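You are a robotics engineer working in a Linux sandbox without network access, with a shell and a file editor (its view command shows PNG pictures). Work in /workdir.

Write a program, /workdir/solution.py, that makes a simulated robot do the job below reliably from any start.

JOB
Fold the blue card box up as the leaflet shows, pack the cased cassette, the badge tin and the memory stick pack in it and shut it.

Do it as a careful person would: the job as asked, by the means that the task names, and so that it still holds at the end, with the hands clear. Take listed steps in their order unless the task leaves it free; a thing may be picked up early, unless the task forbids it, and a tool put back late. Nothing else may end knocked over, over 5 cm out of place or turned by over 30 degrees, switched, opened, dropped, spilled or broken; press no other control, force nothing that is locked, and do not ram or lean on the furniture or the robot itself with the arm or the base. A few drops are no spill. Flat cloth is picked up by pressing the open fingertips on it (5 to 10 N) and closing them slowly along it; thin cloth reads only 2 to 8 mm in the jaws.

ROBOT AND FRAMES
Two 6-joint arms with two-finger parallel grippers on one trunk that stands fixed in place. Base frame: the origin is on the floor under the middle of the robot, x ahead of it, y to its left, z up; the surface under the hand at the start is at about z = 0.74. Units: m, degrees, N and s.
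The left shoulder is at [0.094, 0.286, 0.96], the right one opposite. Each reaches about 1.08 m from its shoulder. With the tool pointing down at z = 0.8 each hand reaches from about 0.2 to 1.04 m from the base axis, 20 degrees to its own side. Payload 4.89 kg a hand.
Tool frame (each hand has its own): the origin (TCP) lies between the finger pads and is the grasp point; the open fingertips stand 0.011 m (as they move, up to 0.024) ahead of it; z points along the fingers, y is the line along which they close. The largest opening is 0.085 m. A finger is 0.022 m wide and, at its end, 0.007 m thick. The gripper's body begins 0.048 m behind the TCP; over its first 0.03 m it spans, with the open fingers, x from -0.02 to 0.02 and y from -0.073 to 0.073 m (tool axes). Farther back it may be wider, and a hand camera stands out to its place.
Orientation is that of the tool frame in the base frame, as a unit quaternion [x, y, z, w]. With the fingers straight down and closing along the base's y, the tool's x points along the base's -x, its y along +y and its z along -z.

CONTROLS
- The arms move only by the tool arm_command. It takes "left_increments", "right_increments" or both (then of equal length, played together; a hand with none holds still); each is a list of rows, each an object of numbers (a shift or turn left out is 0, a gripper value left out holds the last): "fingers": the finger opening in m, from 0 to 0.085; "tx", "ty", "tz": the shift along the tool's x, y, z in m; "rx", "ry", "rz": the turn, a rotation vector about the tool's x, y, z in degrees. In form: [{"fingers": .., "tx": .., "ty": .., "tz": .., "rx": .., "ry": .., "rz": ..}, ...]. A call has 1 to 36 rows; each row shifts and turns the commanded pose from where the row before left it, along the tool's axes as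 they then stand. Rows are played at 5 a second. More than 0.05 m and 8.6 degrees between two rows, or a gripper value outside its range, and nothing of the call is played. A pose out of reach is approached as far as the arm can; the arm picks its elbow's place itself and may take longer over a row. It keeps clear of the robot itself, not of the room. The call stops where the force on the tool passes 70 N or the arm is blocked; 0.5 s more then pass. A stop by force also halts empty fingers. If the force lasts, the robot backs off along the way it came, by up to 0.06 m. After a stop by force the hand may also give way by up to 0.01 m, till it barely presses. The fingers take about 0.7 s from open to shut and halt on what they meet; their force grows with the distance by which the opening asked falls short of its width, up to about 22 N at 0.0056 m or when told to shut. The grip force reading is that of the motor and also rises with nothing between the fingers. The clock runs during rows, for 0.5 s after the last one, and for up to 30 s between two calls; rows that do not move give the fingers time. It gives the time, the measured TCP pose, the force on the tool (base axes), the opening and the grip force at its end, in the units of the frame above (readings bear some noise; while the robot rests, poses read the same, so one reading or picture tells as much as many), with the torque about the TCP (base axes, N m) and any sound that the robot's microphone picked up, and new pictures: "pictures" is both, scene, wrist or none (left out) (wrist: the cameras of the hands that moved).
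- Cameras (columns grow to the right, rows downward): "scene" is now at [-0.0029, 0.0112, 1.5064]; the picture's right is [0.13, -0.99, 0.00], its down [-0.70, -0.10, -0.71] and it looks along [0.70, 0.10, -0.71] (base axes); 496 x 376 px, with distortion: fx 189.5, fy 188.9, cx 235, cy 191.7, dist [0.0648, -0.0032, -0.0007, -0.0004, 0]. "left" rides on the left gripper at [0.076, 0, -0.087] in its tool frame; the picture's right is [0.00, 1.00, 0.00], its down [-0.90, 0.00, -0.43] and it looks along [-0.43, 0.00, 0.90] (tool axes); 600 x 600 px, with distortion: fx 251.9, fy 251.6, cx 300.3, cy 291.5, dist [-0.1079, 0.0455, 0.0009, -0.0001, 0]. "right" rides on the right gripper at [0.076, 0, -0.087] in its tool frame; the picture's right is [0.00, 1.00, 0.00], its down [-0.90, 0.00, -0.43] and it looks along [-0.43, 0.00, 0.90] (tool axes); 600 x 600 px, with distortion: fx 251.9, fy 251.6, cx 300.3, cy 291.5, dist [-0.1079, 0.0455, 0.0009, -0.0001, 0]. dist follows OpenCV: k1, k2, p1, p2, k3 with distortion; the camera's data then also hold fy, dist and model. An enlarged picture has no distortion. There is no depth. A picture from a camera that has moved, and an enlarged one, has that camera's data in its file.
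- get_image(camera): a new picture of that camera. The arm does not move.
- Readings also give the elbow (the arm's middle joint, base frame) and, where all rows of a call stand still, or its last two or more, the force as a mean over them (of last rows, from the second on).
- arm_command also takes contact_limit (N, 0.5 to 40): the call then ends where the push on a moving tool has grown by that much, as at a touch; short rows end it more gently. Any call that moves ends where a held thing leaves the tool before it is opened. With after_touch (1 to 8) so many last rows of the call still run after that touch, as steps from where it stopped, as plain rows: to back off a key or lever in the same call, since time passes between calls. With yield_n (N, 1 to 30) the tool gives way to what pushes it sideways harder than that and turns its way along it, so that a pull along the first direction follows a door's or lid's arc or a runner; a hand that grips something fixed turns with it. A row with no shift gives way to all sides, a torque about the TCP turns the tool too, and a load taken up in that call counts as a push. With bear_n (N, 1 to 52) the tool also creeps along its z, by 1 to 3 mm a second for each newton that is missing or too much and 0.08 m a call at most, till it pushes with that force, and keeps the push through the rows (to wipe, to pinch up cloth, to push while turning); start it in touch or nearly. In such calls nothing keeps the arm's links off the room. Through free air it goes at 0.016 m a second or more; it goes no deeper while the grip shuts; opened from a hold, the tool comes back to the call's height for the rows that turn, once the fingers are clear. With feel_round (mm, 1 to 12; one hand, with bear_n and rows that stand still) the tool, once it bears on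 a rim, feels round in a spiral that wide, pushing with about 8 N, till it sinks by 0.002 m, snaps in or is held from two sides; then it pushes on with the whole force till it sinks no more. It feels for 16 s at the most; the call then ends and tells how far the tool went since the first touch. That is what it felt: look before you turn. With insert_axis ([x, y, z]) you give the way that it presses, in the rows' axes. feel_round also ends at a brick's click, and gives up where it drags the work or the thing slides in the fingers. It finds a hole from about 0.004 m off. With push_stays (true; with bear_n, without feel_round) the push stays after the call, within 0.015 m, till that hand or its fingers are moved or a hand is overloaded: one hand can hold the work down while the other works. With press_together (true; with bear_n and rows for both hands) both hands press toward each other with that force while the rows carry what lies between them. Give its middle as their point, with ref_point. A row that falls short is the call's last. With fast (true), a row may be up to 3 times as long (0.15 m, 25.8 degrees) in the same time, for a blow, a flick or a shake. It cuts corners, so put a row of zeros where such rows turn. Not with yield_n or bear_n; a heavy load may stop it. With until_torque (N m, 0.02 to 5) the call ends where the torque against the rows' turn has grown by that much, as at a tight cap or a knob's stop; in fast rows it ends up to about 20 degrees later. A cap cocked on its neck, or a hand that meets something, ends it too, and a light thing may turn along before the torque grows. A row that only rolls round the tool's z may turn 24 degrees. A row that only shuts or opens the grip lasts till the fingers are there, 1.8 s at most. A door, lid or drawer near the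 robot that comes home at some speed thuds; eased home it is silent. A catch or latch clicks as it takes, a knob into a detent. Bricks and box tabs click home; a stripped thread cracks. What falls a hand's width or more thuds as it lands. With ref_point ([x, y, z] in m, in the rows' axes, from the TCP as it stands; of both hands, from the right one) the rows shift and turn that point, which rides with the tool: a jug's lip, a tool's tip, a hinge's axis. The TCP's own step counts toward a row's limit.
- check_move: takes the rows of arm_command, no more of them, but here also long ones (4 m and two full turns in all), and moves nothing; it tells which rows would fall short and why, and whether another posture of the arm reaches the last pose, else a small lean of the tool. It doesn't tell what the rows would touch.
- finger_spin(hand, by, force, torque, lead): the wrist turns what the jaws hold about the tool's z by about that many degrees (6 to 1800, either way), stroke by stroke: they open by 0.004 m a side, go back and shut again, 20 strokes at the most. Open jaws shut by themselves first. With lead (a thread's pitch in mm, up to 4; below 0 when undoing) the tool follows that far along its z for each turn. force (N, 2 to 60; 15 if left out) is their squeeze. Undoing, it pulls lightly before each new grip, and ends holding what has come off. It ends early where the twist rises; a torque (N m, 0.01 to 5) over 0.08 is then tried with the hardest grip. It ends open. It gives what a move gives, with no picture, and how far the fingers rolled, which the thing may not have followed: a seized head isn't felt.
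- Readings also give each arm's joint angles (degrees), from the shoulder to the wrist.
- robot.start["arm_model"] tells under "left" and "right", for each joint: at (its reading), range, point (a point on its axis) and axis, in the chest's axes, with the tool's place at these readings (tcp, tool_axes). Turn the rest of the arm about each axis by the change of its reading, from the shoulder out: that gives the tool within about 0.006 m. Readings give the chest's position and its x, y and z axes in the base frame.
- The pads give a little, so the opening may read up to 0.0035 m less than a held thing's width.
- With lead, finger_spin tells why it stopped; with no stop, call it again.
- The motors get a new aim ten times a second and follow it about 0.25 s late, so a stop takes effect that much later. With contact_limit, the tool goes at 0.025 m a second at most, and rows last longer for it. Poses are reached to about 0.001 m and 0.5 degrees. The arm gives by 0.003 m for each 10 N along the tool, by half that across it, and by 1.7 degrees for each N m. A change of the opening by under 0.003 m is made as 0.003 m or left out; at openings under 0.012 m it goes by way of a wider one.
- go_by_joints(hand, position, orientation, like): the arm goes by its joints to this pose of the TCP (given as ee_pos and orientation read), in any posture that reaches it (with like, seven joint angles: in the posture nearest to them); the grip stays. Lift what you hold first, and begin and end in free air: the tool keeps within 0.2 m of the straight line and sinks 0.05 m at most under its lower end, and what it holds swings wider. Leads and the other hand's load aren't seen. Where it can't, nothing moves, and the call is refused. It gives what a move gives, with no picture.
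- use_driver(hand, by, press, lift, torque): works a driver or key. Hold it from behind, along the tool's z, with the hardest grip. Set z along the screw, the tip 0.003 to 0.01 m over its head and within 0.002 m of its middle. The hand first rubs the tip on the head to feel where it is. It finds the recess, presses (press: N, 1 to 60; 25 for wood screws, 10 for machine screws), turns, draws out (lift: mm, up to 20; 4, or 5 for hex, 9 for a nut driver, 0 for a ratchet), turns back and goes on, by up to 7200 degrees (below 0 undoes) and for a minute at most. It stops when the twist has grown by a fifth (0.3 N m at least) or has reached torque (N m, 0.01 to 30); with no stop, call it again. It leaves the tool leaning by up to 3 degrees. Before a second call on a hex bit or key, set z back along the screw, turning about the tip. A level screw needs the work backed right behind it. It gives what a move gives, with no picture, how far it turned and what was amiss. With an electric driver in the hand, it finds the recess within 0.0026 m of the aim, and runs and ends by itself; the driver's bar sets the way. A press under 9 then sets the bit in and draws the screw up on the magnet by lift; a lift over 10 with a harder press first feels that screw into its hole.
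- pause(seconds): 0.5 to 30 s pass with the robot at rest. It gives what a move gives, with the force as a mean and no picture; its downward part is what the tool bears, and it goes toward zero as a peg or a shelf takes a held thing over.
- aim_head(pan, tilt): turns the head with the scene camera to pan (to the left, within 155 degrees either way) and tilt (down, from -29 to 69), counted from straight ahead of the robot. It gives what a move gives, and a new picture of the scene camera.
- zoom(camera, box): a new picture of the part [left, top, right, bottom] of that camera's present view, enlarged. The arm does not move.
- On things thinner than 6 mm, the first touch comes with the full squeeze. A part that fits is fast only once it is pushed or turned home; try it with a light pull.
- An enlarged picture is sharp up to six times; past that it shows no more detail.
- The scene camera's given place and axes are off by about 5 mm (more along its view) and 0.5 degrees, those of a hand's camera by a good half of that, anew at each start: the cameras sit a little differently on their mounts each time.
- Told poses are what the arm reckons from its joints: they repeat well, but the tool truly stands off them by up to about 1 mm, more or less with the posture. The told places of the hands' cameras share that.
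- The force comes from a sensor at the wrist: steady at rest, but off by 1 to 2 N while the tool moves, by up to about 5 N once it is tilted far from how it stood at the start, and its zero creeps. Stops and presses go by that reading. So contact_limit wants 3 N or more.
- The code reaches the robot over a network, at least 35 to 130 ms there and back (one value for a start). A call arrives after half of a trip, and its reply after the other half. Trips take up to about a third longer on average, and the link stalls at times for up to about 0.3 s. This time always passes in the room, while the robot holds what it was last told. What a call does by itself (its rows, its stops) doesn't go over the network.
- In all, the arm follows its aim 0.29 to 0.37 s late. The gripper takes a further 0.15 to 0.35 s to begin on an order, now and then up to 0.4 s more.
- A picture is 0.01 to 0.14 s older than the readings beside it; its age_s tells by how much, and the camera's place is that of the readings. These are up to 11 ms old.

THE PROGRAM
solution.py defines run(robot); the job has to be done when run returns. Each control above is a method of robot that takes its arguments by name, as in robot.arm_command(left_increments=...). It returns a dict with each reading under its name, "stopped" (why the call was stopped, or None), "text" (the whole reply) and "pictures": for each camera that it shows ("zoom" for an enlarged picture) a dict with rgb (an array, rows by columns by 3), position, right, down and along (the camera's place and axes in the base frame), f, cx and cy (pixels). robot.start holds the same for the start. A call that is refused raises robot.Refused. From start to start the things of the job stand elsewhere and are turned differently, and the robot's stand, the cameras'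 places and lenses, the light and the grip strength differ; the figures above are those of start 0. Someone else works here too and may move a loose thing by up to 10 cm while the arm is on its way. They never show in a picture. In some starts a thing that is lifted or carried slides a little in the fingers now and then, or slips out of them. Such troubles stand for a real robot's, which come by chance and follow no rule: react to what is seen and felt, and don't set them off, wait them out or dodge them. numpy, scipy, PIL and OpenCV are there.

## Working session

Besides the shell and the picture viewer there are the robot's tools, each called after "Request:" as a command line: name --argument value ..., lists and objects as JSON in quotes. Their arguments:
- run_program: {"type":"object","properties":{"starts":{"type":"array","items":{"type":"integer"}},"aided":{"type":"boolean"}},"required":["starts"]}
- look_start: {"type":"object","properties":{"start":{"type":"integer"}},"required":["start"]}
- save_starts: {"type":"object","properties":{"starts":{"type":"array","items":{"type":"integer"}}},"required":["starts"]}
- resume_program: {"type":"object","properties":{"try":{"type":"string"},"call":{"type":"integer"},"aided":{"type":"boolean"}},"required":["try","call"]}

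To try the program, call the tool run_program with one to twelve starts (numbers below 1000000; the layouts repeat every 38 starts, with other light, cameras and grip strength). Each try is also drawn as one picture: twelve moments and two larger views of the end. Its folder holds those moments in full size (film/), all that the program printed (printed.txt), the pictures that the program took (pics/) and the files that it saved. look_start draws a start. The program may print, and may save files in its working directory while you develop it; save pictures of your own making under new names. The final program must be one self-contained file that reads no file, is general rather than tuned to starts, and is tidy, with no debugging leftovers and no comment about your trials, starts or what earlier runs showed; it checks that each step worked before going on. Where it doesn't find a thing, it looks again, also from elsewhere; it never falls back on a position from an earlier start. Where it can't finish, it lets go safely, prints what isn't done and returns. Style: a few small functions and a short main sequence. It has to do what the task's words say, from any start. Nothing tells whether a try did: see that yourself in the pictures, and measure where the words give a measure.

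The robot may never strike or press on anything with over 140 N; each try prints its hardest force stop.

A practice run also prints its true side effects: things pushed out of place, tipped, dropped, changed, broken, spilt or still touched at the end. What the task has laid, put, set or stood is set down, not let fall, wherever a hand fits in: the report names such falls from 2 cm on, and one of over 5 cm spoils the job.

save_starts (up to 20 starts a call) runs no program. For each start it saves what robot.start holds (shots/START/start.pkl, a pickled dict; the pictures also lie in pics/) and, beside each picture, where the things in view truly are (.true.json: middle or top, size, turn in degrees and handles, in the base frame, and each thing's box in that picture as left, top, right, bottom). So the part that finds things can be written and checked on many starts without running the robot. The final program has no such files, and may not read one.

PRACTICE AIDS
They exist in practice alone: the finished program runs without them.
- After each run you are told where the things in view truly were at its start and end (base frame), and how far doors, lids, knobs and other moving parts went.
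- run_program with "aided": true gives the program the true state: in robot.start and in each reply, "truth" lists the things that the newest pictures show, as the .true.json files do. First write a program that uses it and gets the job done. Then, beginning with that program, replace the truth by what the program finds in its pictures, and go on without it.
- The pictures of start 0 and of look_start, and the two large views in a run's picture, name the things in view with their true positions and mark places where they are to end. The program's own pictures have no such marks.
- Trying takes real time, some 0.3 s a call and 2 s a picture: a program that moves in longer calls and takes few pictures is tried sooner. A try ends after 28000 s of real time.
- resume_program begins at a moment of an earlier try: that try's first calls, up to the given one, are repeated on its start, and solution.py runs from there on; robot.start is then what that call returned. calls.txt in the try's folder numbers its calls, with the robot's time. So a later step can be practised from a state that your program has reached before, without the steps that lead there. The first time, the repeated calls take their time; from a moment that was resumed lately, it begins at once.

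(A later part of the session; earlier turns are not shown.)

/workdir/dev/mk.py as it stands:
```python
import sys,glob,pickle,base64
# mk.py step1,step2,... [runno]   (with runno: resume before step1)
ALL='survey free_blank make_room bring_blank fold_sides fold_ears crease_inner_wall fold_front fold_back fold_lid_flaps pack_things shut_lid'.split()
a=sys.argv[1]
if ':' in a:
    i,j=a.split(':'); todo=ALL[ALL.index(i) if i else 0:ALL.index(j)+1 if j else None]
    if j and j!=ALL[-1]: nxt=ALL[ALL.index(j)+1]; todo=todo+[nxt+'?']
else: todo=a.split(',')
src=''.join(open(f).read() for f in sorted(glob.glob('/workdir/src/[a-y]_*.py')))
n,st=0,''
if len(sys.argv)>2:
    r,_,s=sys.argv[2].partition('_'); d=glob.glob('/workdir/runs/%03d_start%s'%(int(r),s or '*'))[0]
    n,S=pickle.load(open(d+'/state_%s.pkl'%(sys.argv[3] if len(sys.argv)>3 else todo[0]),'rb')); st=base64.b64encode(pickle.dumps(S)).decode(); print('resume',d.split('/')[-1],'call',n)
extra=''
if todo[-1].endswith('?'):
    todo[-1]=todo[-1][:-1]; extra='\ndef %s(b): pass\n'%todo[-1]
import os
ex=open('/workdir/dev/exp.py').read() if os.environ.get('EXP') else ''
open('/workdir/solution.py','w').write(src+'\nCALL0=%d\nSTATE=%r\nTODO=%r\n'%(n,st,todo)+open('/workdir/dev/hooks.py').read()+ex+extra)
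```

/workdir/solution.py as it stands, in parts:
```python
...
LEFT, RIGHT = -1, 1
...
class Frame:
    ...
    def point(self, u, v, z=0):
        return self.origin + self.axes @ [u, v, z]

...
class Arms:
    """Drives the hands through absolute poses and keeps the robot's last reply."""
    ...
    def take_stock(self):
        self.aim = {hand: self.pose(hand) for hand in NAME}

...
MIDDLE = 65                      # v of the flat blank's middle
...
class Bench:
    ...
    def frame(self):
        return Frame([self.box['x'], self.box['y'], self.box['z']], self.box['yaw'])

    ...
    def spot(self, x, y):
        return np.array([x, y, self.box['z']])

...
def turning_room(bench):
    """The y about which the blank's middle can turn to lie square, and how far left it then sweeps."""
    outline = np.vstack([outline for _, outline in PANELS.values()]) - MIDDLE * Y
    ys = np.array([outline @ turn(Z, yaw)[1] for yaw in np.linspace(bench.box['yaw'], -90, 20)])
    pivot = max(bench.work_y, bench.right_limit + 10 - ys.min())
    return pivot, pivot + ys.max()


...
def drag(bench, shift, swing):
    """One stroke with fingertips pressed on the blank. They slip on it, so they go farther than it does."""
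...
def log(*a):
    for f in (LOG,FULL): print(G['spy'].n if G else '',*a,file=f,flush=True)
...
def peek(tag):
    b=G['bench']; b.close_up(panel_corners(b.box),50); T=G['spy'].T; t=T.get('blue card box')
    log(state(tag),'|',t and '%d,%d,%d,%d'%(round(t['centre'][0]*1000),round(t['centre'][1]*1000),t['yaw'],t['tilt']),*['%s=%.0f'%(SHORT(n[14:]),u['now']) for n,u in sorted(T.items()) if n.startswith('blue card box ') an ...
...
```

View /workdir/runs/096_start77/film.png

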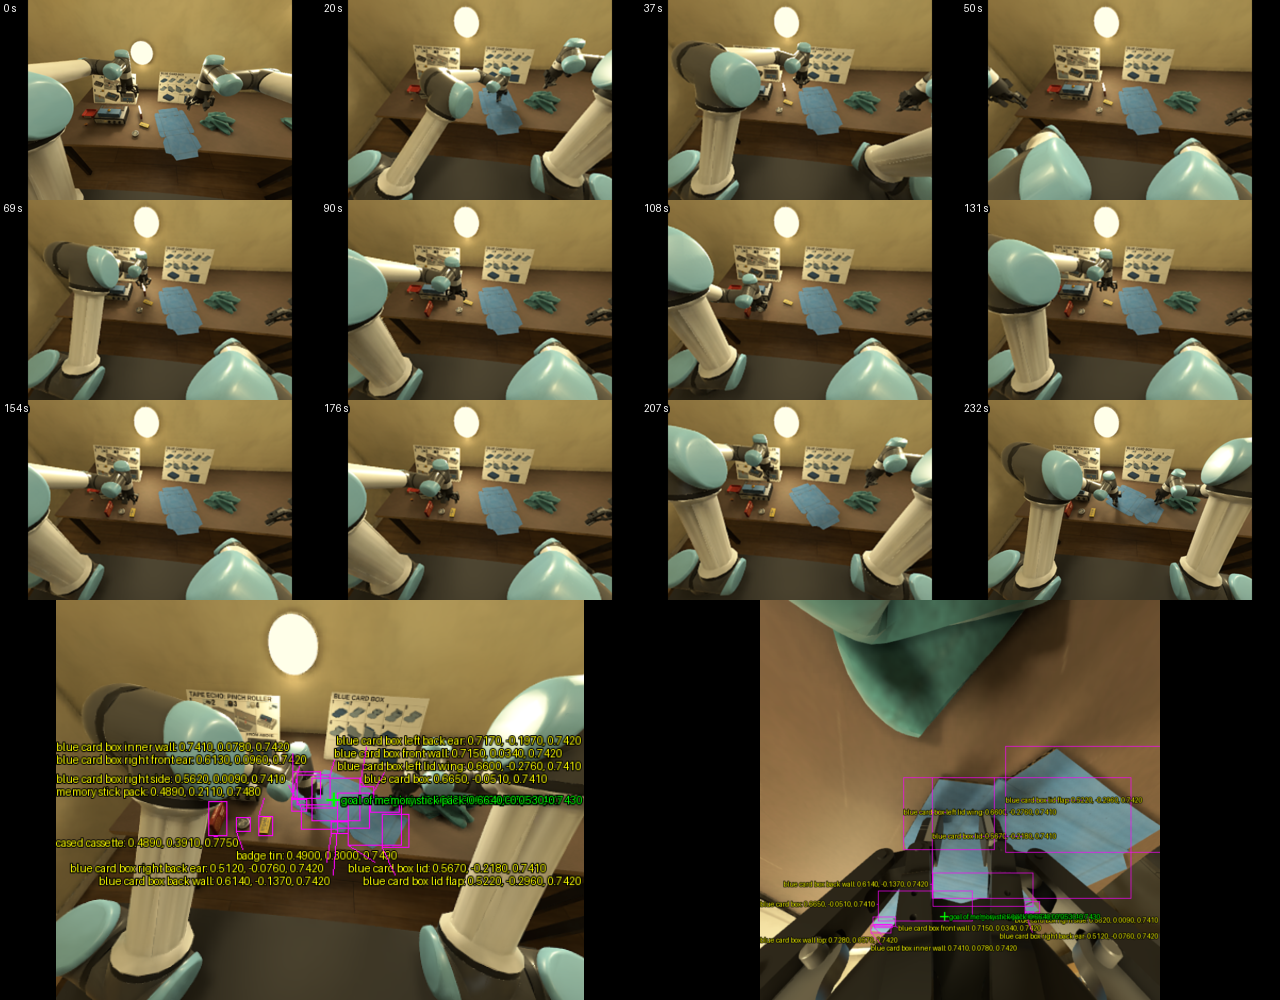

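```bash
cd /workdir; cat > dev/exp.py <<'EOF'
def rep(b):
    b.box.update(x=671.6,y=-57.7,yaw=-220.0)
    b.arms.take_stock()
    swing=-90-b.box['yaw']
    shift=b.spot(b.work_x+MIDDLE,turning_room(b)[0])-b.frame.point(0,MIDDLE)
    mv=Arms.move
    def m2(a,paths,*x,**k):
        p=paths[LEFT]
        if isinstance(p,list) and len(p)>3:
            for i in range(len(p)):
                try: mv(a,{h:paths[h][i] for h in paths},*x,**k)
                except Trouble as t: log(t); peek('stop'); log(a.reply['text'][:900]); return
                peek('r%d'%i)
        else: return mv(a,paths,*x,**k)
    Arms.move=m2
    G['show']=('llw','lf','l')
    drag(b,shift,30)
EOF
EXP=1 python3 dev/mk.py rep 96_77 bring_blank; sed -i 's/^CALL0=.*/CALL0=125/' solution.py
```

```text
resume 096_start77 call 92
```

Request:
resume_program --try "096_start77" --call 125 --aided true

```text
start 77: the program ran to its end; ended at 239 s after 12 calls; force stops 0; side effects: set box lid is still touched; set box left dust is still touched; set box right side is still touched; picture: runs/097_start77/film.png
truly, at the start (base frame, m): blue card box middle [0.652, -0.135, 0.741], turned 103.0 degrees; cased cassette middle [0.726, 0.155, 0.775], turned 18.0 degrees; blue card box inside top [0.65, -0.136, 0.743], turned 103.0 degrees; badge tin middle [0.518, 0.165, 0.749], turned 70.0 degrees; memory stick pack middle [0.603, 0.105, 0.748], turned 70.0 degrees; cover nut middle [0.654, 0.39, 0.855], turned -90.0 degrees; head cover middle [0.654, 0.39, 0.827], turned -90.0 degrees; tape echo mix knob middle [0.6, 0.306, 0.778], turned to 135.0 degrees (shut 0.0, open 270.0); tape echo repeat knob middle [0.6, 0.348, 0.778], turned to 135.0 degrees (shut 0.0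, open 270.0); tape echo time knob middle [0.6, 0.39, 0.778], turned to 135.0 degrees (shut 0.0, open 270.0); blue card box left lid wing middle [0.486, -0.286, 0.741], turned to 0.0 degrees (shut 90.0, open 0.0); blue card box lid middle [0.464, -0.179, 0.741], turned to -0.0 degrees (shut 90.0, open 0.0); tape echo middle [0.689, 0.39, 0.8], turned -90.0 degrees; blue card box back wall middle [0.555, -0.158, 0.741], turned to -0.0 degrees (shut 90.0, open 0.0); blue card box left back ear middle [0.583, -0.274, 0.741], turned to 0.0 degrees (shut 90.0, open 0.0); blue card box lid flap middle [0.377, -0.2, 0.741], turned to -0.0 degrees (shut 90.0, open 0.0)
truly, at the end (base frame, m): blue card box middle [0.661, -0.046, 0.741], turned 155.0 degrees; cased cassette middle [0.489, 0.391, 0.775], turned 0.0 degrees; blue card box inside top [0.66, -0.048, 0.743], turned 155.0 degrees; badge tin middle [0.49, 0.3, 0.749], turned 70.0 degrees; memory stick pack middle [0.489, 0.211, 0.748], turned 0.0 degrees; blue card box left lid wing middle [0.678, -0.27, 0.741], turned to 0.0 degrees (shut 90.0, open 0.0); blue card box right side middle [0.553, 0.003, 0.741], turned to -0.0 degrees (shut 90.0, open 0.0); blue card box right front ear middle [0.595, 0.096, 0.742], turned to 1.1 degrees (shut 90.0, open 0.0); blue card box lid middle [0.58, -0.222, 0.741], turned to -0.0 degrees (shut 90.0, open 0.0); blue card box left back ear middle [0.728, -0.186, 0.742], turned to 0.4 degrees (shut 90.0, open 0.0); blue card box lid flap middle [0.543, -0.304, 0.742], turned to 0.6 degrees (shut 90.0, open 0.0); blue card box right back ear middle [0.512, -0.087, 0.742], turned to 0.9 degrees (shut 90.0, open 0.0); blue card box front wall middle [0.702, 0.044, 0.742], turned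 to 0.2 degrees (shut 90.0, open 0.0); blue card box wall top middle [0.713, 0.067, 0.742], turned to 0.0 degrees (shut 90.0, open 0.0); blue card box back wall middle [0.62, -0.137, 0.741], turned to -0.0 degrees (shut 90.0, open 0.0); blue card box inner wall middle [0.724, 0.09, 0.742], turned to 0.0 degrees (shut 90.0, open 0.0)
truly, parts that move: tape echo mix knob turns from 0 (shut) to 270 (open) degrees: 135 at the start, 135 to 135 on the way, 135 at the end; tape echo repeat knob turns from 0 (shut) to 270 (open) degrees: 135 at the start, 135 to 135 on the way, 135 at the end; tape echo time knob turns from 0 (shut) to 270 (open) degrees: 135 at the start, 135 to 135 on the way, 135 at the end; blue card box left lid wing turns from 90 (shut) to 0 (open) degrees: 0 at the start, -0.1 to 0.1 on the way, 0 at the end; blue card box lid turns from 90 (shut) to 0 (open) degrees: -0 at the start, -0 to -0 on the way, -0 at the end; blue card box back wall turns from 90 (shut) to 0 (open) degrees: -0 at the start, -0 to -0 on the way, -0 at the end; blue card box left back ear turns from 90 (shut) to 0 (open) degrees: 0 at the start, 0 to 0.5 on the way, 0.4 at the end; blue card box lid flap turns from 90 (shut) to 0 (open) degrees: -0 at the start, -0 to 0.6 on the way, 0.6 at the end
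```

```bash
cd /workdir; cat runs/097_start77/log.txt | cut -c1-200; grep -h -A1 "^[0-9]* drag .* -\?[123][0-9]$" runs/09[36]_*/log.txt >/dev/null; for d in runs/093_start{79,81,87,88} runs/096_start{90,91}; do sed -n '/== bring_blank/,/== fold_sides/p' $d/log.txt | grep -v STOP | awk '/look/{split($4,a,","); printf "%s ", a[3]} /drag/{printf "(%s) ", $NF}'; echo; done
```

```text
125 == rep t=0
129 r0 L[84,-45,5]F[-7,-2,13]w40 R[-84,228,5]F[9,2,19]w42 | 671,-56,142,0 llw=0 lf=0
131 r1 L[100,-34,5]F[1,-3,18]w32 R[-100,218,5]F[7,6,18]w42 | 668,-54,146,0 llw=0 lf=0
133 r2 L[112,-20,4]F[-1,-2,12]w42 R[-115,207,5]F[6,7,18]w42 | 668,-52,148,0 llw=0 lf=0
135 r3 L[123,-9,5]F[-3,-6,12]w41 R[-129,192,5]F[3,9,18]w42 | 667,-50,151,0 llw=0 lf=0
137 r4 L[132,6,5]F[-2,-6,14]w41 R[-140,177,5]F[2,9,18]w42 | 661,-46,155,0 llw=0 lf=1
137 done t=239
-198.0 (0) -199.5 (30) -184.1 (30) -167.4 (30) -152.1 (30) -139.2 (30) -125.2 (30) -112.0 (22) -101.2 (11) -95.1 -95.1 
-123.1 (0) -123.7 (0) -123.4 (30) -108.5 (19) -97.4 -97.4 
-259.1 (0) -258.5 (30) -240.1 (30) -223.4 (30) -208.7 (30) -194.3 (30) -178.2 (30) -162.4 (30) -147.4 (30) -134.4 (30) -119.3 (29) -103.6 (14) -96.1 -96.1 
-226.3 (0) -223.2 (30) -208.4 (30) -194.0 (30) -178.8 (30) -163.6 (30) -149.5 (30) -136.8 (30) -124.8 (30) -109.7 (20) -99.7 (10) -93.9 -93.9 
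-168.1 (30) -153.7 (30) -140.8 (30) -127.6 (30) -114.0 (0) -112.0 (22) -101.0 (11) -94.7 -94.8 
-273.3 (0) -269.8 (30) -250.0 (30) -232.1 (30) -216.4 (30) -201.6 (30) -187.4 (30) -170.7 (30) -156.2 (30) -142.1 (30) -129.5 (30) -116.1 (26) -103.8 (14) -97.4 -97.4 
```

```bash
cd /workdir; ls -lt dev | head -40; ls runs | tail -62 | tr '\n' ' '; ls runs/092_start85 | head -30
```

```text
total 320
-rw-r--r-- 1 agent agent   630 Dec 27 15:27 exp.py
-rw-r--r-- 1 agent agent  4827 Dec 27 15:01 hooks.py
-rw-r--r-- 1 agent agent   722 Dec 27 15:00 tops.py
-rw-r--r-- 1 agent agent  1011 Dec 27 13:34 exp_log_full.py
-rw-r--r-- 1 agent agent   579 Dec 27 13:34 exp_log.py
-rw-r--r-- 1 agent agent   570 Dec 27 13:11 fc.sh
-rw-r--r-- 1 agent agent 10995 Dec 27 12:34 exp_fast.py
-rw-r--r-- 1 agent agent 10562 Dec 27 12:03 exp_free.py
-rw-r--r-- 1 agent agent 11061 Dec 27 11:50 exp_base.py
-rw-r--r-- 1 agent agent   948 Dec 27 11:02 fl.py
-rw-r--r-- 1 agent agent  1173 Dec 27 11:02 mk.py
-rwxr-xr-x 1 agent agent    98 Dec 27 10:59 l.sh
-rwxr-xr-x 1 agent agent   151 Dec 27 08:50 x.sh
-rw-r--r-- 1 agent agent   602 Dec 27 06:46 sh.py
-rwxr-xr-x 1 agent agent   593 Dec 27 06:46 pl.sh
-rw-r--r-- 1 agent agent   700 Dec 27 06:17 t16.py
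-rw-r--r-- 1 agent agent   902 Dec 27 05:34 t15.py
-rw-r--r-- 1 agent agent   463 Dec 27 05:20 t14.py
-rw-r--r-- 1 agent agent  1153 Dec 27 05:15 t13.py
-rw-r--r-- 1 agent agent   454 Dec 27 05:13 t12.py
-rwxr-xr-x 1 agent agent   124 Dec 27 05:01 all.sh
-rw-r--r-- 1 agent agent  2511 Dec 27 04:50 t9.py
-rw-r--r-- 1 agent agent  1072 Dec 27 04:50 t11.py
-rw-r--r-- 1 agent agent  1123 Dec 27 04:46 ds.py
-rw-r--r-- 1 agent agent   758 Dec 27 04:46 t10.py
-rw-r--r-- 1 agent agent  1351 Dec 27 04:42 t8.py
-rw-r--r-- 1 agent agent   536 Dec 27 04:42 t7.py
-rw-r--r-- 1 agent agent   759 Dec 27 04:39 t6.py
-rwxr-xr-x 1 agent agent   159 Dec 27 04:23 final.sh
-rw-r--r-- 1 agent agent   927 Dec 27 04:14 t5.py
-rw-r--r-- 1 agent agent   808 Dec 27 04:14 off.py
-rw-r--r-- 1 agent agent  1477 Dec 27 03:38 exp_shirt.py
-rwxr-xr-x 1 agent agent   342 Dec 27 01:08 lg.sh
-rw-r--r-- 1 agent agent  1763 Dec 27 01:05 t4.py
-rw-r--r-- 1 agent agent  1776 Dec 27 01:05 t1.py
-rw-r--r-- 1 agent agent  1212 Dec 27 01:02 t3.py
-rw-r--r-- 1 agent agent  2207 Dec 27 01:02 t2.py
-rw-r--r-- 1 agent agent  1041 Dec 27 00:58 x2.py
-rw-r--r-- 1 agent agent  2984 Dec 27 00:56 x1.py
071_start47 072_start47 073_start43 073_start44 073_start52 073_start53 073_start55 073_start56 073_start57 073_start7 074_start52 075_start41 075_start47 075_start48 075_start51 076_start48 077_start48 078_start48 079_start48 080_start48 081_start48 082_start48 083_start41 083_start47 083_start51 084_start51 085_start51 086_start41 086_start46 086_start48 086_start86 087_start48 088_start48 089_start47 089_start48 089_start51 090_start47 090_start51 092_start123 092_start127 092_start47 092_start51 092_start85 092_start89 093_start124 093_start79 093_start81 093_start84 093_start85 093_start86 093_start87 093_start88 093_start90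 093_start91 094_start90 095_start86 096_start124 096_start77 096_start86 096_start90 096_start91 097_start77 calls.txt
cards.png
film
film.png
full.txt
log.txt
m069.pkl
m073.pkl
m077.pkl
m081.pkl
map_c0.png
map_c1.png
map_f0.png
maps.png
pics
printed.txt
solution.py
state_exp.pkl
```

```bash
cd /workdir; python3 - <<'EOF'
import cv2,numpy as np
rows=[cv2.imread('runs/096_start%d/cards.png'%s) for s in (86,124)]+[cv2.imread('runs/093_start%d/cards.png'%s) for s in (86,85)]
w=max(r.shape[1] for r in rows); cv2.imwrite('pics/m.png',np.vstack([np.pad(r[:260],((0,0),(0,w-r.shape[1]),(0,0))) for r in rows]))
EOF
```

```text
(no output)
```

View /workdir/pics/m.png

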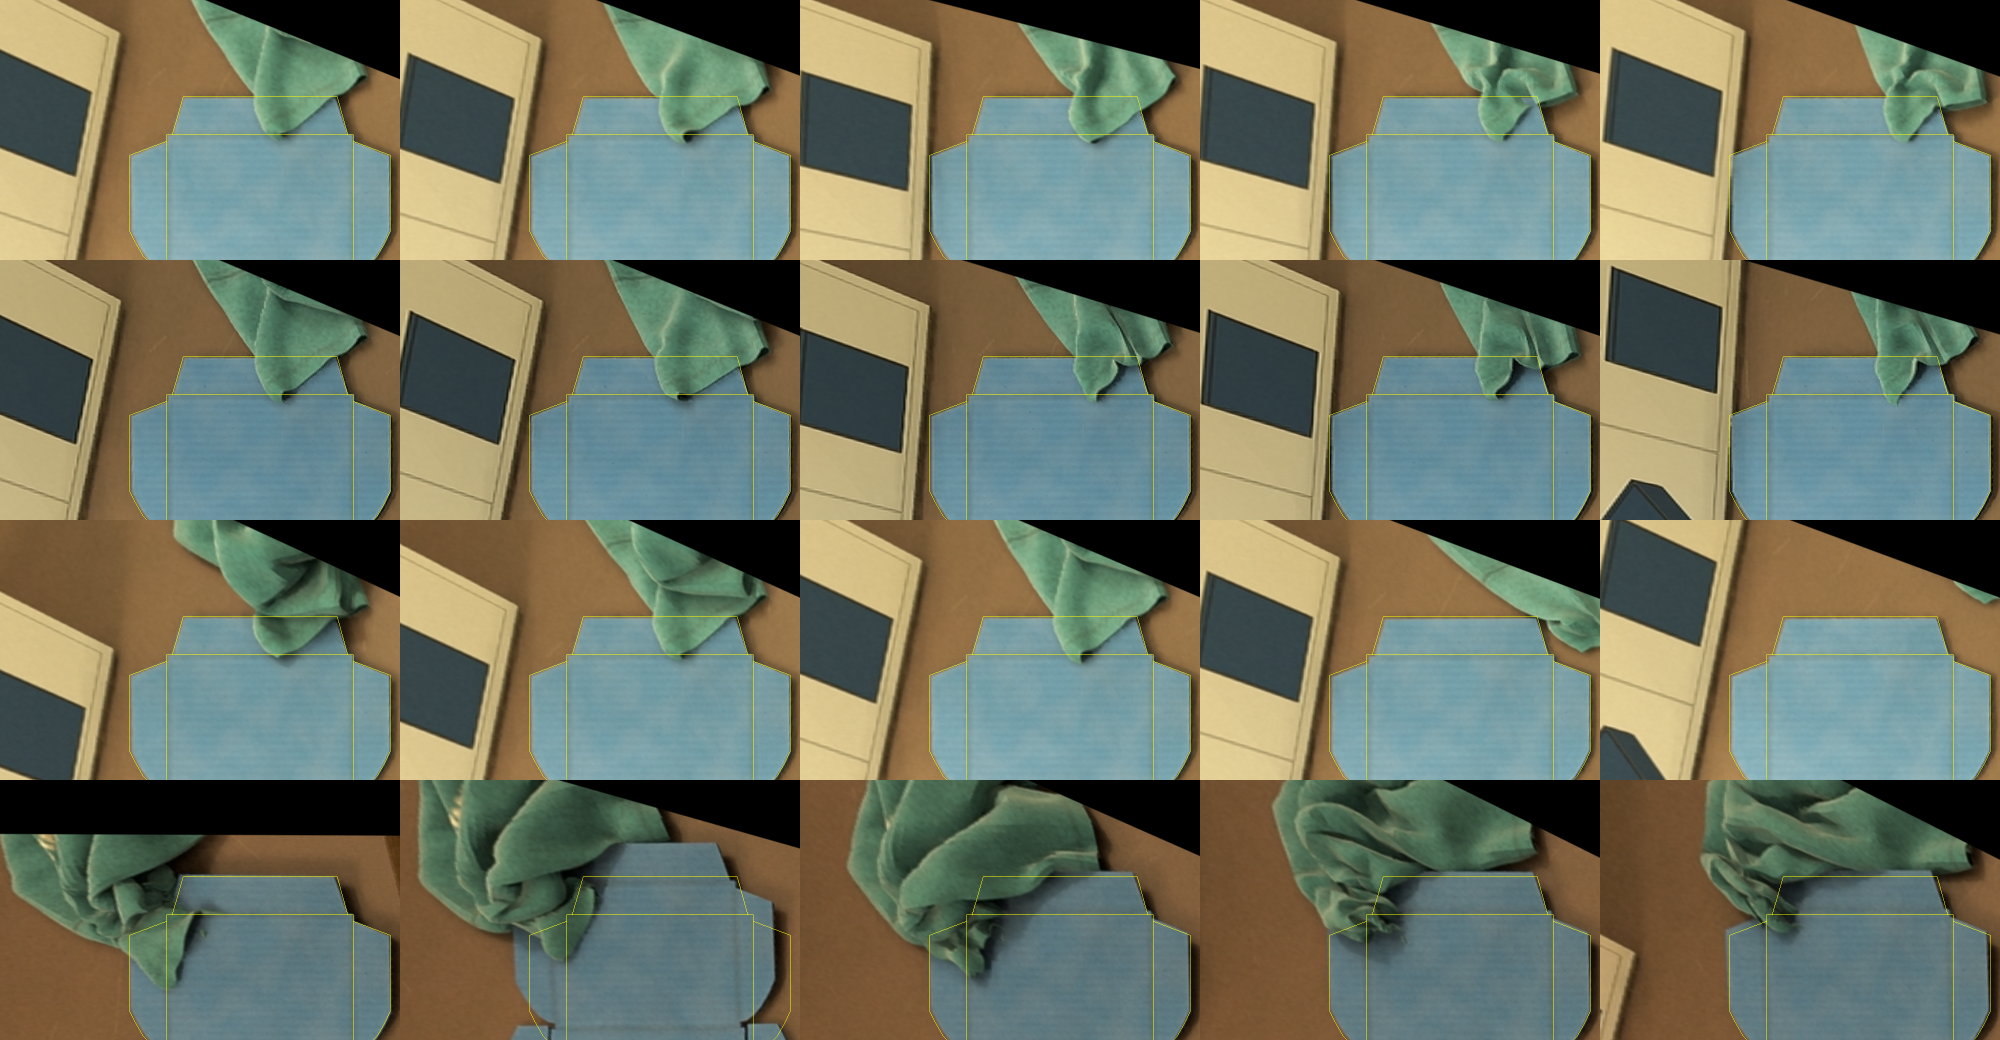

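```bash
cd /workdir; for r in 096_start86 093_start86; do echo "## $r"; sed -n '/== free_blank/,$p' runs/$r/full.txt | awk '/pinch_cloth/{f=1} f' | head -$([ $r = 096_start86 ] && echo 66 || echo 36) | cut -c1-130; done
```

```text
## 096_start86
129 pinch_cloth:977 L[236,-608,299]F[-0,-0,-0]w85 R[25,263,87]F[0,-0,0]w70 
130 pinch_cloth:978 L[236,-608,299]F[-0,-0,-0]w85 R[26,263,8]F[2,-0,7]w71 
131 pinch_cloth:979 L[236,-608,299]F[-0,0,-0]w85 R[25,263,6]F[-1,0,5]w2 
132 grip:134 L[236,-608,299]F[-1,0,0]w85 R[25,263,6]F[-1,0,5]w2 
133 pinch_cloth:981 L[236,-608,299]F[-0,0,-0]w85 R[25,263,7]F[-0,0,1]w2 
134 slide_out:989 L[-79,237,94]F[0,0,1]w0 R[25,263,7]F[-0,1,1]w2 
135 press:149 L[-78,237,13]F[-1,1,1]w0 R[25,263,7]F[-0,1,1]w2 
136 push:144 L[-79,237,9]F[6,-4,27]w0 R[25,263,7]F[0,0,0]w1 
137 push:144 L[-79,237,9]F[4,-4,33]w0 R[26,263,7]F[0,1,0]w1 
138 push:144 L[-79,237,9]F[6,-6,38]w0 R[26,263,7]F[0,0,0]w1 
139 push:144 L[-79,237,9]F[9,-7,41]w0 R[26,263,7]F[0,0,0]w1 
140 slide_out:992 L[-79,237,9]F[9,-7,41]w0 R[34,263,7]F[-0,0,0]w1 
141 slide_out:992 L[-79,237,9]F[8,-6,40]w0 R[41,263,7]F[-2,0,0]w1 
142 slide_out:992 L[-79,237,9]F[9,-7,41]w0 R[48,263,7]F[-4,-0,0]w1 
143 slide_out:992 L[-79,237,9]F[8,-6,40]w0 R[53,264,7]F[-12,-1,-1]w1 
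144 slide_out:992 L[-77,238,9]F[12,-7,42]w0 R[59,264,8]F[-18,-2,-2]w2 
145 slide_out:992 L[-76,239,9]F[12,-6,42]w0 R[66,264,8]F[-20,-1,-2]w3 
146   STOP stopped in row 3 (right hand): the held thing left the tool; the commanded pose is now the
147 slide_out:992 L[-82,239,9]F[8,-2,38]w0 R[79,266,9]F[0,-0,-1]w0 
148 slide_out:992 L[-84,238,9]F[1,1,31]w0 R[87,265,9]F[0,1,-0]w0 
149 slide_out:992 L[-84,238,9]F[2,-5,37]w0 R[95,265,9]F[0,0,-0]w0 
150 slide_out:992 L[-84,238,9]F[5,-11,41]w0 R[103,265,9]F[0,0,0]w0 
151 slide_out:992 L[-85,238,9]F[7,-13,45]w0 R[110,265,9]F[-0,0,-0]w0 
152 slide_out:996 L[-85,238,9]F[7,-11,44]w0 R[110,265,11]F[1,0,-0]w0 
153 grip:134 L[-85,238,9]F[-2,3,30]w0 R[111,266,16]F[1,-0,0]w60 
154 lift:157 L[-85,238,9]F[-1,-1,32]w0 R[111,265,140]F[1,0,-0]w60 
155 slide_out:999 L[-83,238,14]F[-1,1,0]w0 R[111,266,140]F[0,0,-1]w60 
155 slid [  2.7 265.5] 85 [-82.7 237.5]
156 lift:157 L[-82,238,118]F[0,1,1]w0 R[111,266,140]F[0,0,-0]w60 
157 step_aside:626 L[-52,-309,169]F[0,0,-1]w0 R[73,436,171]F[0,-0,0]w0 
159 step_aside:626 L[-41,-311,170]F[0,0,-1]w0 R[58,437,170]F[1,-0,0]w0 
160 look 0.74 663.3,-58.9,-172.0 T(662,-59,-172,0)
161 stand_off:619 L[283,-602,301]F[-1,-0,-1]w85 R[421,384,299]F[-0,0,0]w85 
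162 caught 323 [ 33.3 293.8]
163 pinch_cloth:977 L[283,-602,302]F[-0,0,-1]w85 R[27,266,87]F[0,0,0]w70 
164 pinch_cloth:978 L[283,-602,302]F[-0,0,-1]w85 R[27,266,8]F[2,0,8]w72 
165 pinch_cloth:979 L[283,-602,302]F[-0,-0,-1]w85 R[26,266,6]F[-0,-1,7]w2 
166 grip:134 L[283,-602,302]F[-0,0,-1]w85 R[26,266,6]F[-0,-1,6]w2 
167 pinch_cloth:981 L[283,-602,302]F[-0,0,-1]w85 R[26,266,8]F[-0,-0,3]w2 
168 slide_out:989 L[-52,237,98]F[0,1,1]w0 R[26,266,8]F[-0,0,3]w2 
169 press:149 L[-51,237,16]F[-0,0,2]w0 R[26,266,8]F[-0,0,2]w2 
170 push:144 L[-52,237,9]F[1,-2,22]w0 R[27,266,7]F[-1,1,3]w2 
171 push:144 L[-52,237,9]F[4,-2,30]w0 R[27,266,7]F[-0,0,0]w2 
172 push:144 L[-53,238,9]F[2,2,32]w0 R[27,265,7]F[0,0,1]w2 
173 push:144 L[-53,238,9]F[1,3,37]w0 R[27,265,8]F[0,0,1]w2 
174 push:144 L[-53,238,9]F[5,-3,41]w0 R[27,265,7]F[0,0,1]w2 
175 push:144 L[-54,238,9]F[1,2,40]w0 R[27,265,7]F[0,0,0]w2 
176 slide_out:992 L[-54,238,9]F[2,-2,41]w0 R[34,265,7]F[-3,1,0]w2 
177 slide_out:992 L[-54,238,9]F[3,-3,41]w0 R[41,265,8]F[-7,1,0]w2 
178 slide_out:992 L[-52,238,9]F[8,-3,42]w0 R[46,266,9]F[-13,2,-0]w2 
179 slide_out:992 L[-50,238,9]F[11,-4,42]w0 R[52,266,9]F[-19,2,-1]w2 
180 slide_out:992 L[-51,238,9]F[11,-4,42]w0 R[63,265,9]F[-14,-0,-1]w2 
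181 slide_out:992 L[-50,238,9]F[11,-4,42]w0 R[68,266,9]F[-21,-0,-1]w3 
182 slide_out:992 L[-48,239,9]F[15,-3,42]w0 R[74,265,10]F[-24,-0,-2]w4 
183 slide_out:992 L[-47,239,9]F[18,-3,43]w0 R[82,265,10]F[-26,-1,-2]w2 
184 slide_out:992 L[-46,240,9]F[21,-3,43]w0 R[88,265,10]F[-28,-1,-2]w4 
185 slide_out:992 L[-44,241,9]F[24,-2,44]w0 R[95,265,11]F[-32,-1,-2]w4 
186 slide_out:992 L[-44,241,9]F[24,0,44]w0 R[103,265,10]F[-32,-3,-2]w4 
187 slide_out:992 L[-44,241,9]F[24,0,43]w0 R[110,264,11]F[-34,-3,-2]w5 
188 slide_out:996 L[-48,241,9]F[14,4,42]w0 R[69,266,10]F[1,0,0]w2 
189 grip:134 L[-48,241,9]F[12,4,41]w0 R[69,266,14]F[1,0,0]w60 
190 lift:157 L[-49,241,9]F[12,4,41]w0 R[70,266,139]F[0,0,-0]w60 
191 slide_out:999 L[-52,236,15]F[-0,1,0]w0 R[69,266,138]F[0,0,-0]w60 
191 slid [  4.7 265.5] 83 [-52.7 237.5]
192 lift:157 L[-53,236,119]F[-1,0,1]w0 R[69,266,138]F[0,0,-0]w60 
193 step_aside:626 L[-44,-311,170]F[-0,0,-0]w0 R[60,437,169]F[-0,0,0]w0 
## 093_start86
129 pinch_cloth:974 L[226,-620,300]F[-0,-0,-1]w85 R[26,265,87]F[0,0,0]w70 
130 pinch_cloth:975 L[226,-620,300]F[-0,-0,-1]w85 R[26,266,8]F[1,-0,6]w71 
131 pinch_cloth:976 L[226,-620,300]F[0,1,-1]w85 R[25,265,5]F[0,0,3]w2 
132 grip:134 L[226,-620,300]F[0,1,-0]w85 R[25,265,5]F[1,0,4]w2 
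133 pinch_cloth:978 L[226,-620,300]F[0,0,-0]w85 R[25,266,7]F[1,1,0]w2 
134 slide_out:986 L[-72,237,98]F[0,0,2]w0 R[25,266,7]F[0,0,0]w2 
135 press:149 L[-72,237,18]F[0,0,0]w0 R[25,265,7]F[0,0,-0]w2 
136 push:144 L[-72,237,9]F[3,-3,20]w0 R[25,265,7]F[-0,0,-0]w2 
137 push:144 L[-72,237,9]F[5,-5,31]w0 R[25,265,8]F[0,0,-0]w2 
138 push:144 L[-73,237,8]F[6,-6,35]w0 R[25,265,8]F[0,0,-0]w2 
139 push:144 L[-73,237,8]F[7,-6,39]w0 R[25,265,8]F[0,0,0]w2 
140 push:144 L[-73,237,9]F[5,-6,40]w0 R[25,265,8]F[0,0,-0]w2 
141 slide_out:989 L[-73,237,8]F[5,-6,40]w0 R[33,265,8]F[-2,1,1]w3 
142 slide_out:989 L[-73,237,8]F[4,-4,39]w0 R[40,265,8]F[-5,-0,-0]w3 
143 slide_out:989 L[-73,237,9]F[4,-5,40]w0 R[46,265,8]F[-11,-1,-2]w2 
144 slide_out:989 L[-72,238,9]F[8,-5,41]w0 R[51,264,9]F[-17,-1,-3]w2 
145 slide_out:989 L[-70,239,9]F[11,-4,41]w0 R[58,265,9]F[-21,-2,-3]w3 
146 slide_out:989 L[-68,239,9]F[14,-4,41]w0 R[65,264,9]F[-24,-2,-4]w3 
147 slide_out:989 L[-69,239,8]F[16,-11,50]w0 R[78,264,9]F[-6,0,-1]w2 
148 slide_out:989 L[-70,239,9]F[11,-3,40]w0 R[86,265,9]F[-10,-1,-0]w2 
149 slide_out:989 L[-70,239,9]F[11,-3,40]w0 R[91,265,10]F[-15,-1,-1]w3 
150 slide_out:989 L[-69,240,9]F[18,-13,49]w0 R[100,264,10]F[-14,-0,-0]w2 
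151 slide_out:989 L[-69,240,9]F[12,1,38]w0 R[107,265,10]F[-16,-0,-0]w3 
152 slide_out:989 L[-69,240,8]F[19,-11,48]w0 R[115,265,10]F[-16,-0,-1]w3 
153 slide_out:989 L[-69,240,9]F[11,5,37]w0 R[122,265,10]F[-16,-0,-0]w3 
154 slide_out:989 L[-69,240,8]F[16,-6,44]w0 R[132,265,10]F[-10,-2,-1]w2 
155 slide_out:989 L[-70,240,8]F[10,-1,40]w0 R[143,265,9]F[0,-0,-0]w2 
156 slide_out:993 L[-70,240,8]F[10,-0,40]w0 R[143,265,11]F[0,0,0]w2 
157 grip:134 L[-70,240,8]F[10,-0,40]w0 R[143,265,16]F[1,1,-0]w60 
158 lift:157 L[-70,240,8]F[10,0,40]w0 R[143,266,141]F[0,0,-0]w60 
159 slide_out:996 L[-72,237,16]F[-0,1,0]w0 R[142,266,140]F[-0,0,-0]w60 
159 slid [  3.1 265.5] 85 [-72.7 237.5]
160 lift:157 L[-72,237,120]F[0,1,1]w0 R[142,266,140]F[0,0,-0]w60 
161 step_aside:617 L[-56,-312,170]F[0,0,-1]w0 R[77,436,170]F[0,-0,-0]w0 
163 step_aside:617 L[-44,-311,170]F[-1,-1,-1]w0 R[62,436,170]F[1,1,-0]w0 
164 look 0.77 659.8,-59.2,-171.6 T(659,-60,-171,0)
```

```bash
cd /workdir; grep -n "^def \|^    \"\"\"" dev/exp_fast.py dev/exp_base.py | cut -c1-170; sed -n '/^def exp/,$p' runs/092_start85/solution.py | head -60; for r in 076 077 078 079 080 081 082 084 085 087 088; do echo "# $r: $(grep -h 'TODO=' runs/${r}_*/solution.py | head -1)"; done
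```

```text
dev/exp_fast.py:1:def shirt(b,tag=''):
dev/exp_fast.py:9:def safe(f,*a,**k):
dev/exp_fast.py:12:def hz(b,hand,p,half):
dev/exp_fast.py:17:def cardmap(b,view,name,z=4):
dev/exp_fast.py:23:def rview(b):
dev/exp_fast.py:26:def cmap(b,name):
dev/exp_fast.py:29:def hmap(b,name):
dev/exp_fast.py:33:def fs(b,z):
dev/exp_fast.py:36:def pull_test(b,hold_uv,pinch_uv,angle,path,opening=75,hold_force=35,zpinch=CARD+0.5,fmax=48,lean=8):
dev/exp_fast.py:51:def maps(names):
dev/exp_fast.py:54:def sweep(b,at,z,anchor,r,dirs,target=20,rmax=160):
dev/exp_fast.py:67:def side(b,name,p):
dev/exp_fast.py:69:def lift_test(b,hold_uv,pinch_uv,angle,hover,path,opening=60,zpinch=CARD,fmax=40,lean=12,shots=()):
dev/exp_fast.py:85:def bite_test(b,hold_uv,pinch_uv,angle,path,opening=80,hold_force=52,fmax=52,spin=0,lean=8,shots=(),zp=3):
dev/exp_fast.py:104:def finish(b,at,back=0):
dev/exp_fast.py:107:def peel_test(b,pinch_uv,hold_uv,hover,zs,opening=55,fmax=50,shots=(),lean=55):
dev/exp_fast.py:126:def level_test(b,seam_uv,angle,bite,hold_back,tmax=50,travel_max=170,hold_force=56,opening=70,wig=25):
dev/exp_fast.py:149:def truth_shirt(b):
dev/exp_fast.py:156:def shirt_points(b,reach):
dev/exp_fast.py:166:def after(b): pass
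dev/exp_fast.py:168:def make_room(*a): pass
dev/exp_fast.py:169:def truth_shirt(b): return ''
dev/exp_fast.py:173:def slide_out(*a):
dev/exp_base.py:1:def shirt(b,tag=''):
dev/exp_base.py:9:def safe(f,*a,**k):
dev/exp_base.py:12:def hz(b,hand,p,half):
dev/exp_base.py:17:def cardmap(b,view,name,z=4):
dev/exp_base.py:23:def rview(b):
dev/exp_base.py:26:def cmap(b,name):
dev/exp_base.py:29:def hmap(b,name):
dev/exp_base.py:33:def fs(b,z):
dev/exp_base.py:36:def pull_test(b,hold_uv,pinch_uv,angle,path,opening=75,hold_force=35,zpinch=CARD+0.5,fmax=48,lean=8):
dev/exp_base.py:51:def maps(names):
dev/exp_base.py:54:def sweep(b,at,z,anchor,r,dirs,target=20,rmax=160):
dev/exp_base.py:67:def side(b,name,p):
dev/exp_base.py:69:def lift_test(b,hold_uv,pinch_uv,angle,hover,path,opening=60,zpinch=CARD,fmax=40,lean=12,shots=()):
dev/exp_base.py:85:def bite_test(b,hold_uv,pinch_uv,angle,path,opening=80,hold_force=52,fmax=52,spin=0,lean=8,shots=(),zp=3):
dev/exp_base.py:104:def finish(b,at,back=0):
dev/exp_base.py:107:def peel_test(b,pinch_uv,hold_uv,hover,zs,opening=55,fmax=50,shots=(),lean=55):
dev/exp_base.py:126:def level_test(b,seam_uv,angle,bite,hold_back,tmax=50,travel_max=170,hold_force=56,opening=70,wig=25):
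dev/exp_base.py:147:def along_test(b,anchor,pinch,hold_uv,sgn=1,tmax=45,rmax=190,hold_force=48,opening=70,az_end=0,z=8,spin=0):
dev/exp_base.py:168:def refind(b):
def exp(b):
    v=VAR[round(b.robot.start['pictures']['scene']['f'],1)]; log('variant',v)
    b.stand_off(); c=caught_cloth(b); deep=b.frame.local(c)[:,0].mean()<-70
    way=unit(c.mean(0)-shirt_points(b,400).mean(0)); drag(b,55*way,0); c=again(b)
    for k in range(3):
        name,idx=('left wing',1) if deep and k==0 else ('flap',0)
        if deep and k==2: name,idx='left wing',1
        line,length,_=crease_line(b,name,idx)
        if v in 'AB': scrape(b,name,idx,(20 if name!='flap' else 90 if deep else 55),*((20,18) if v=='A' else (0,30)))
        else:
            a,x,_=line.local(c).T; a=a[(np.abs(x)<9)&(a<length)]
            if not len(a): continue
            strokes(b,name,idx,a.min()+15,60)
        c=again(b)
    drag(b,55*way,0); again(b); shirt_points(b,400)
# 076: TODO=['exp']
# 077: TODO=['exp']
# 078: TODO=['exp']
# 079: TODO=['exp']
# 080: TODO=['exp']
# 081: TODO=['exp']
# 082: TODO=['exp']
# 084: TODO=['exp']
# 085: TODO=['exp']
# 087: TODO=['exp']
# 088: TODO=['exp']
```

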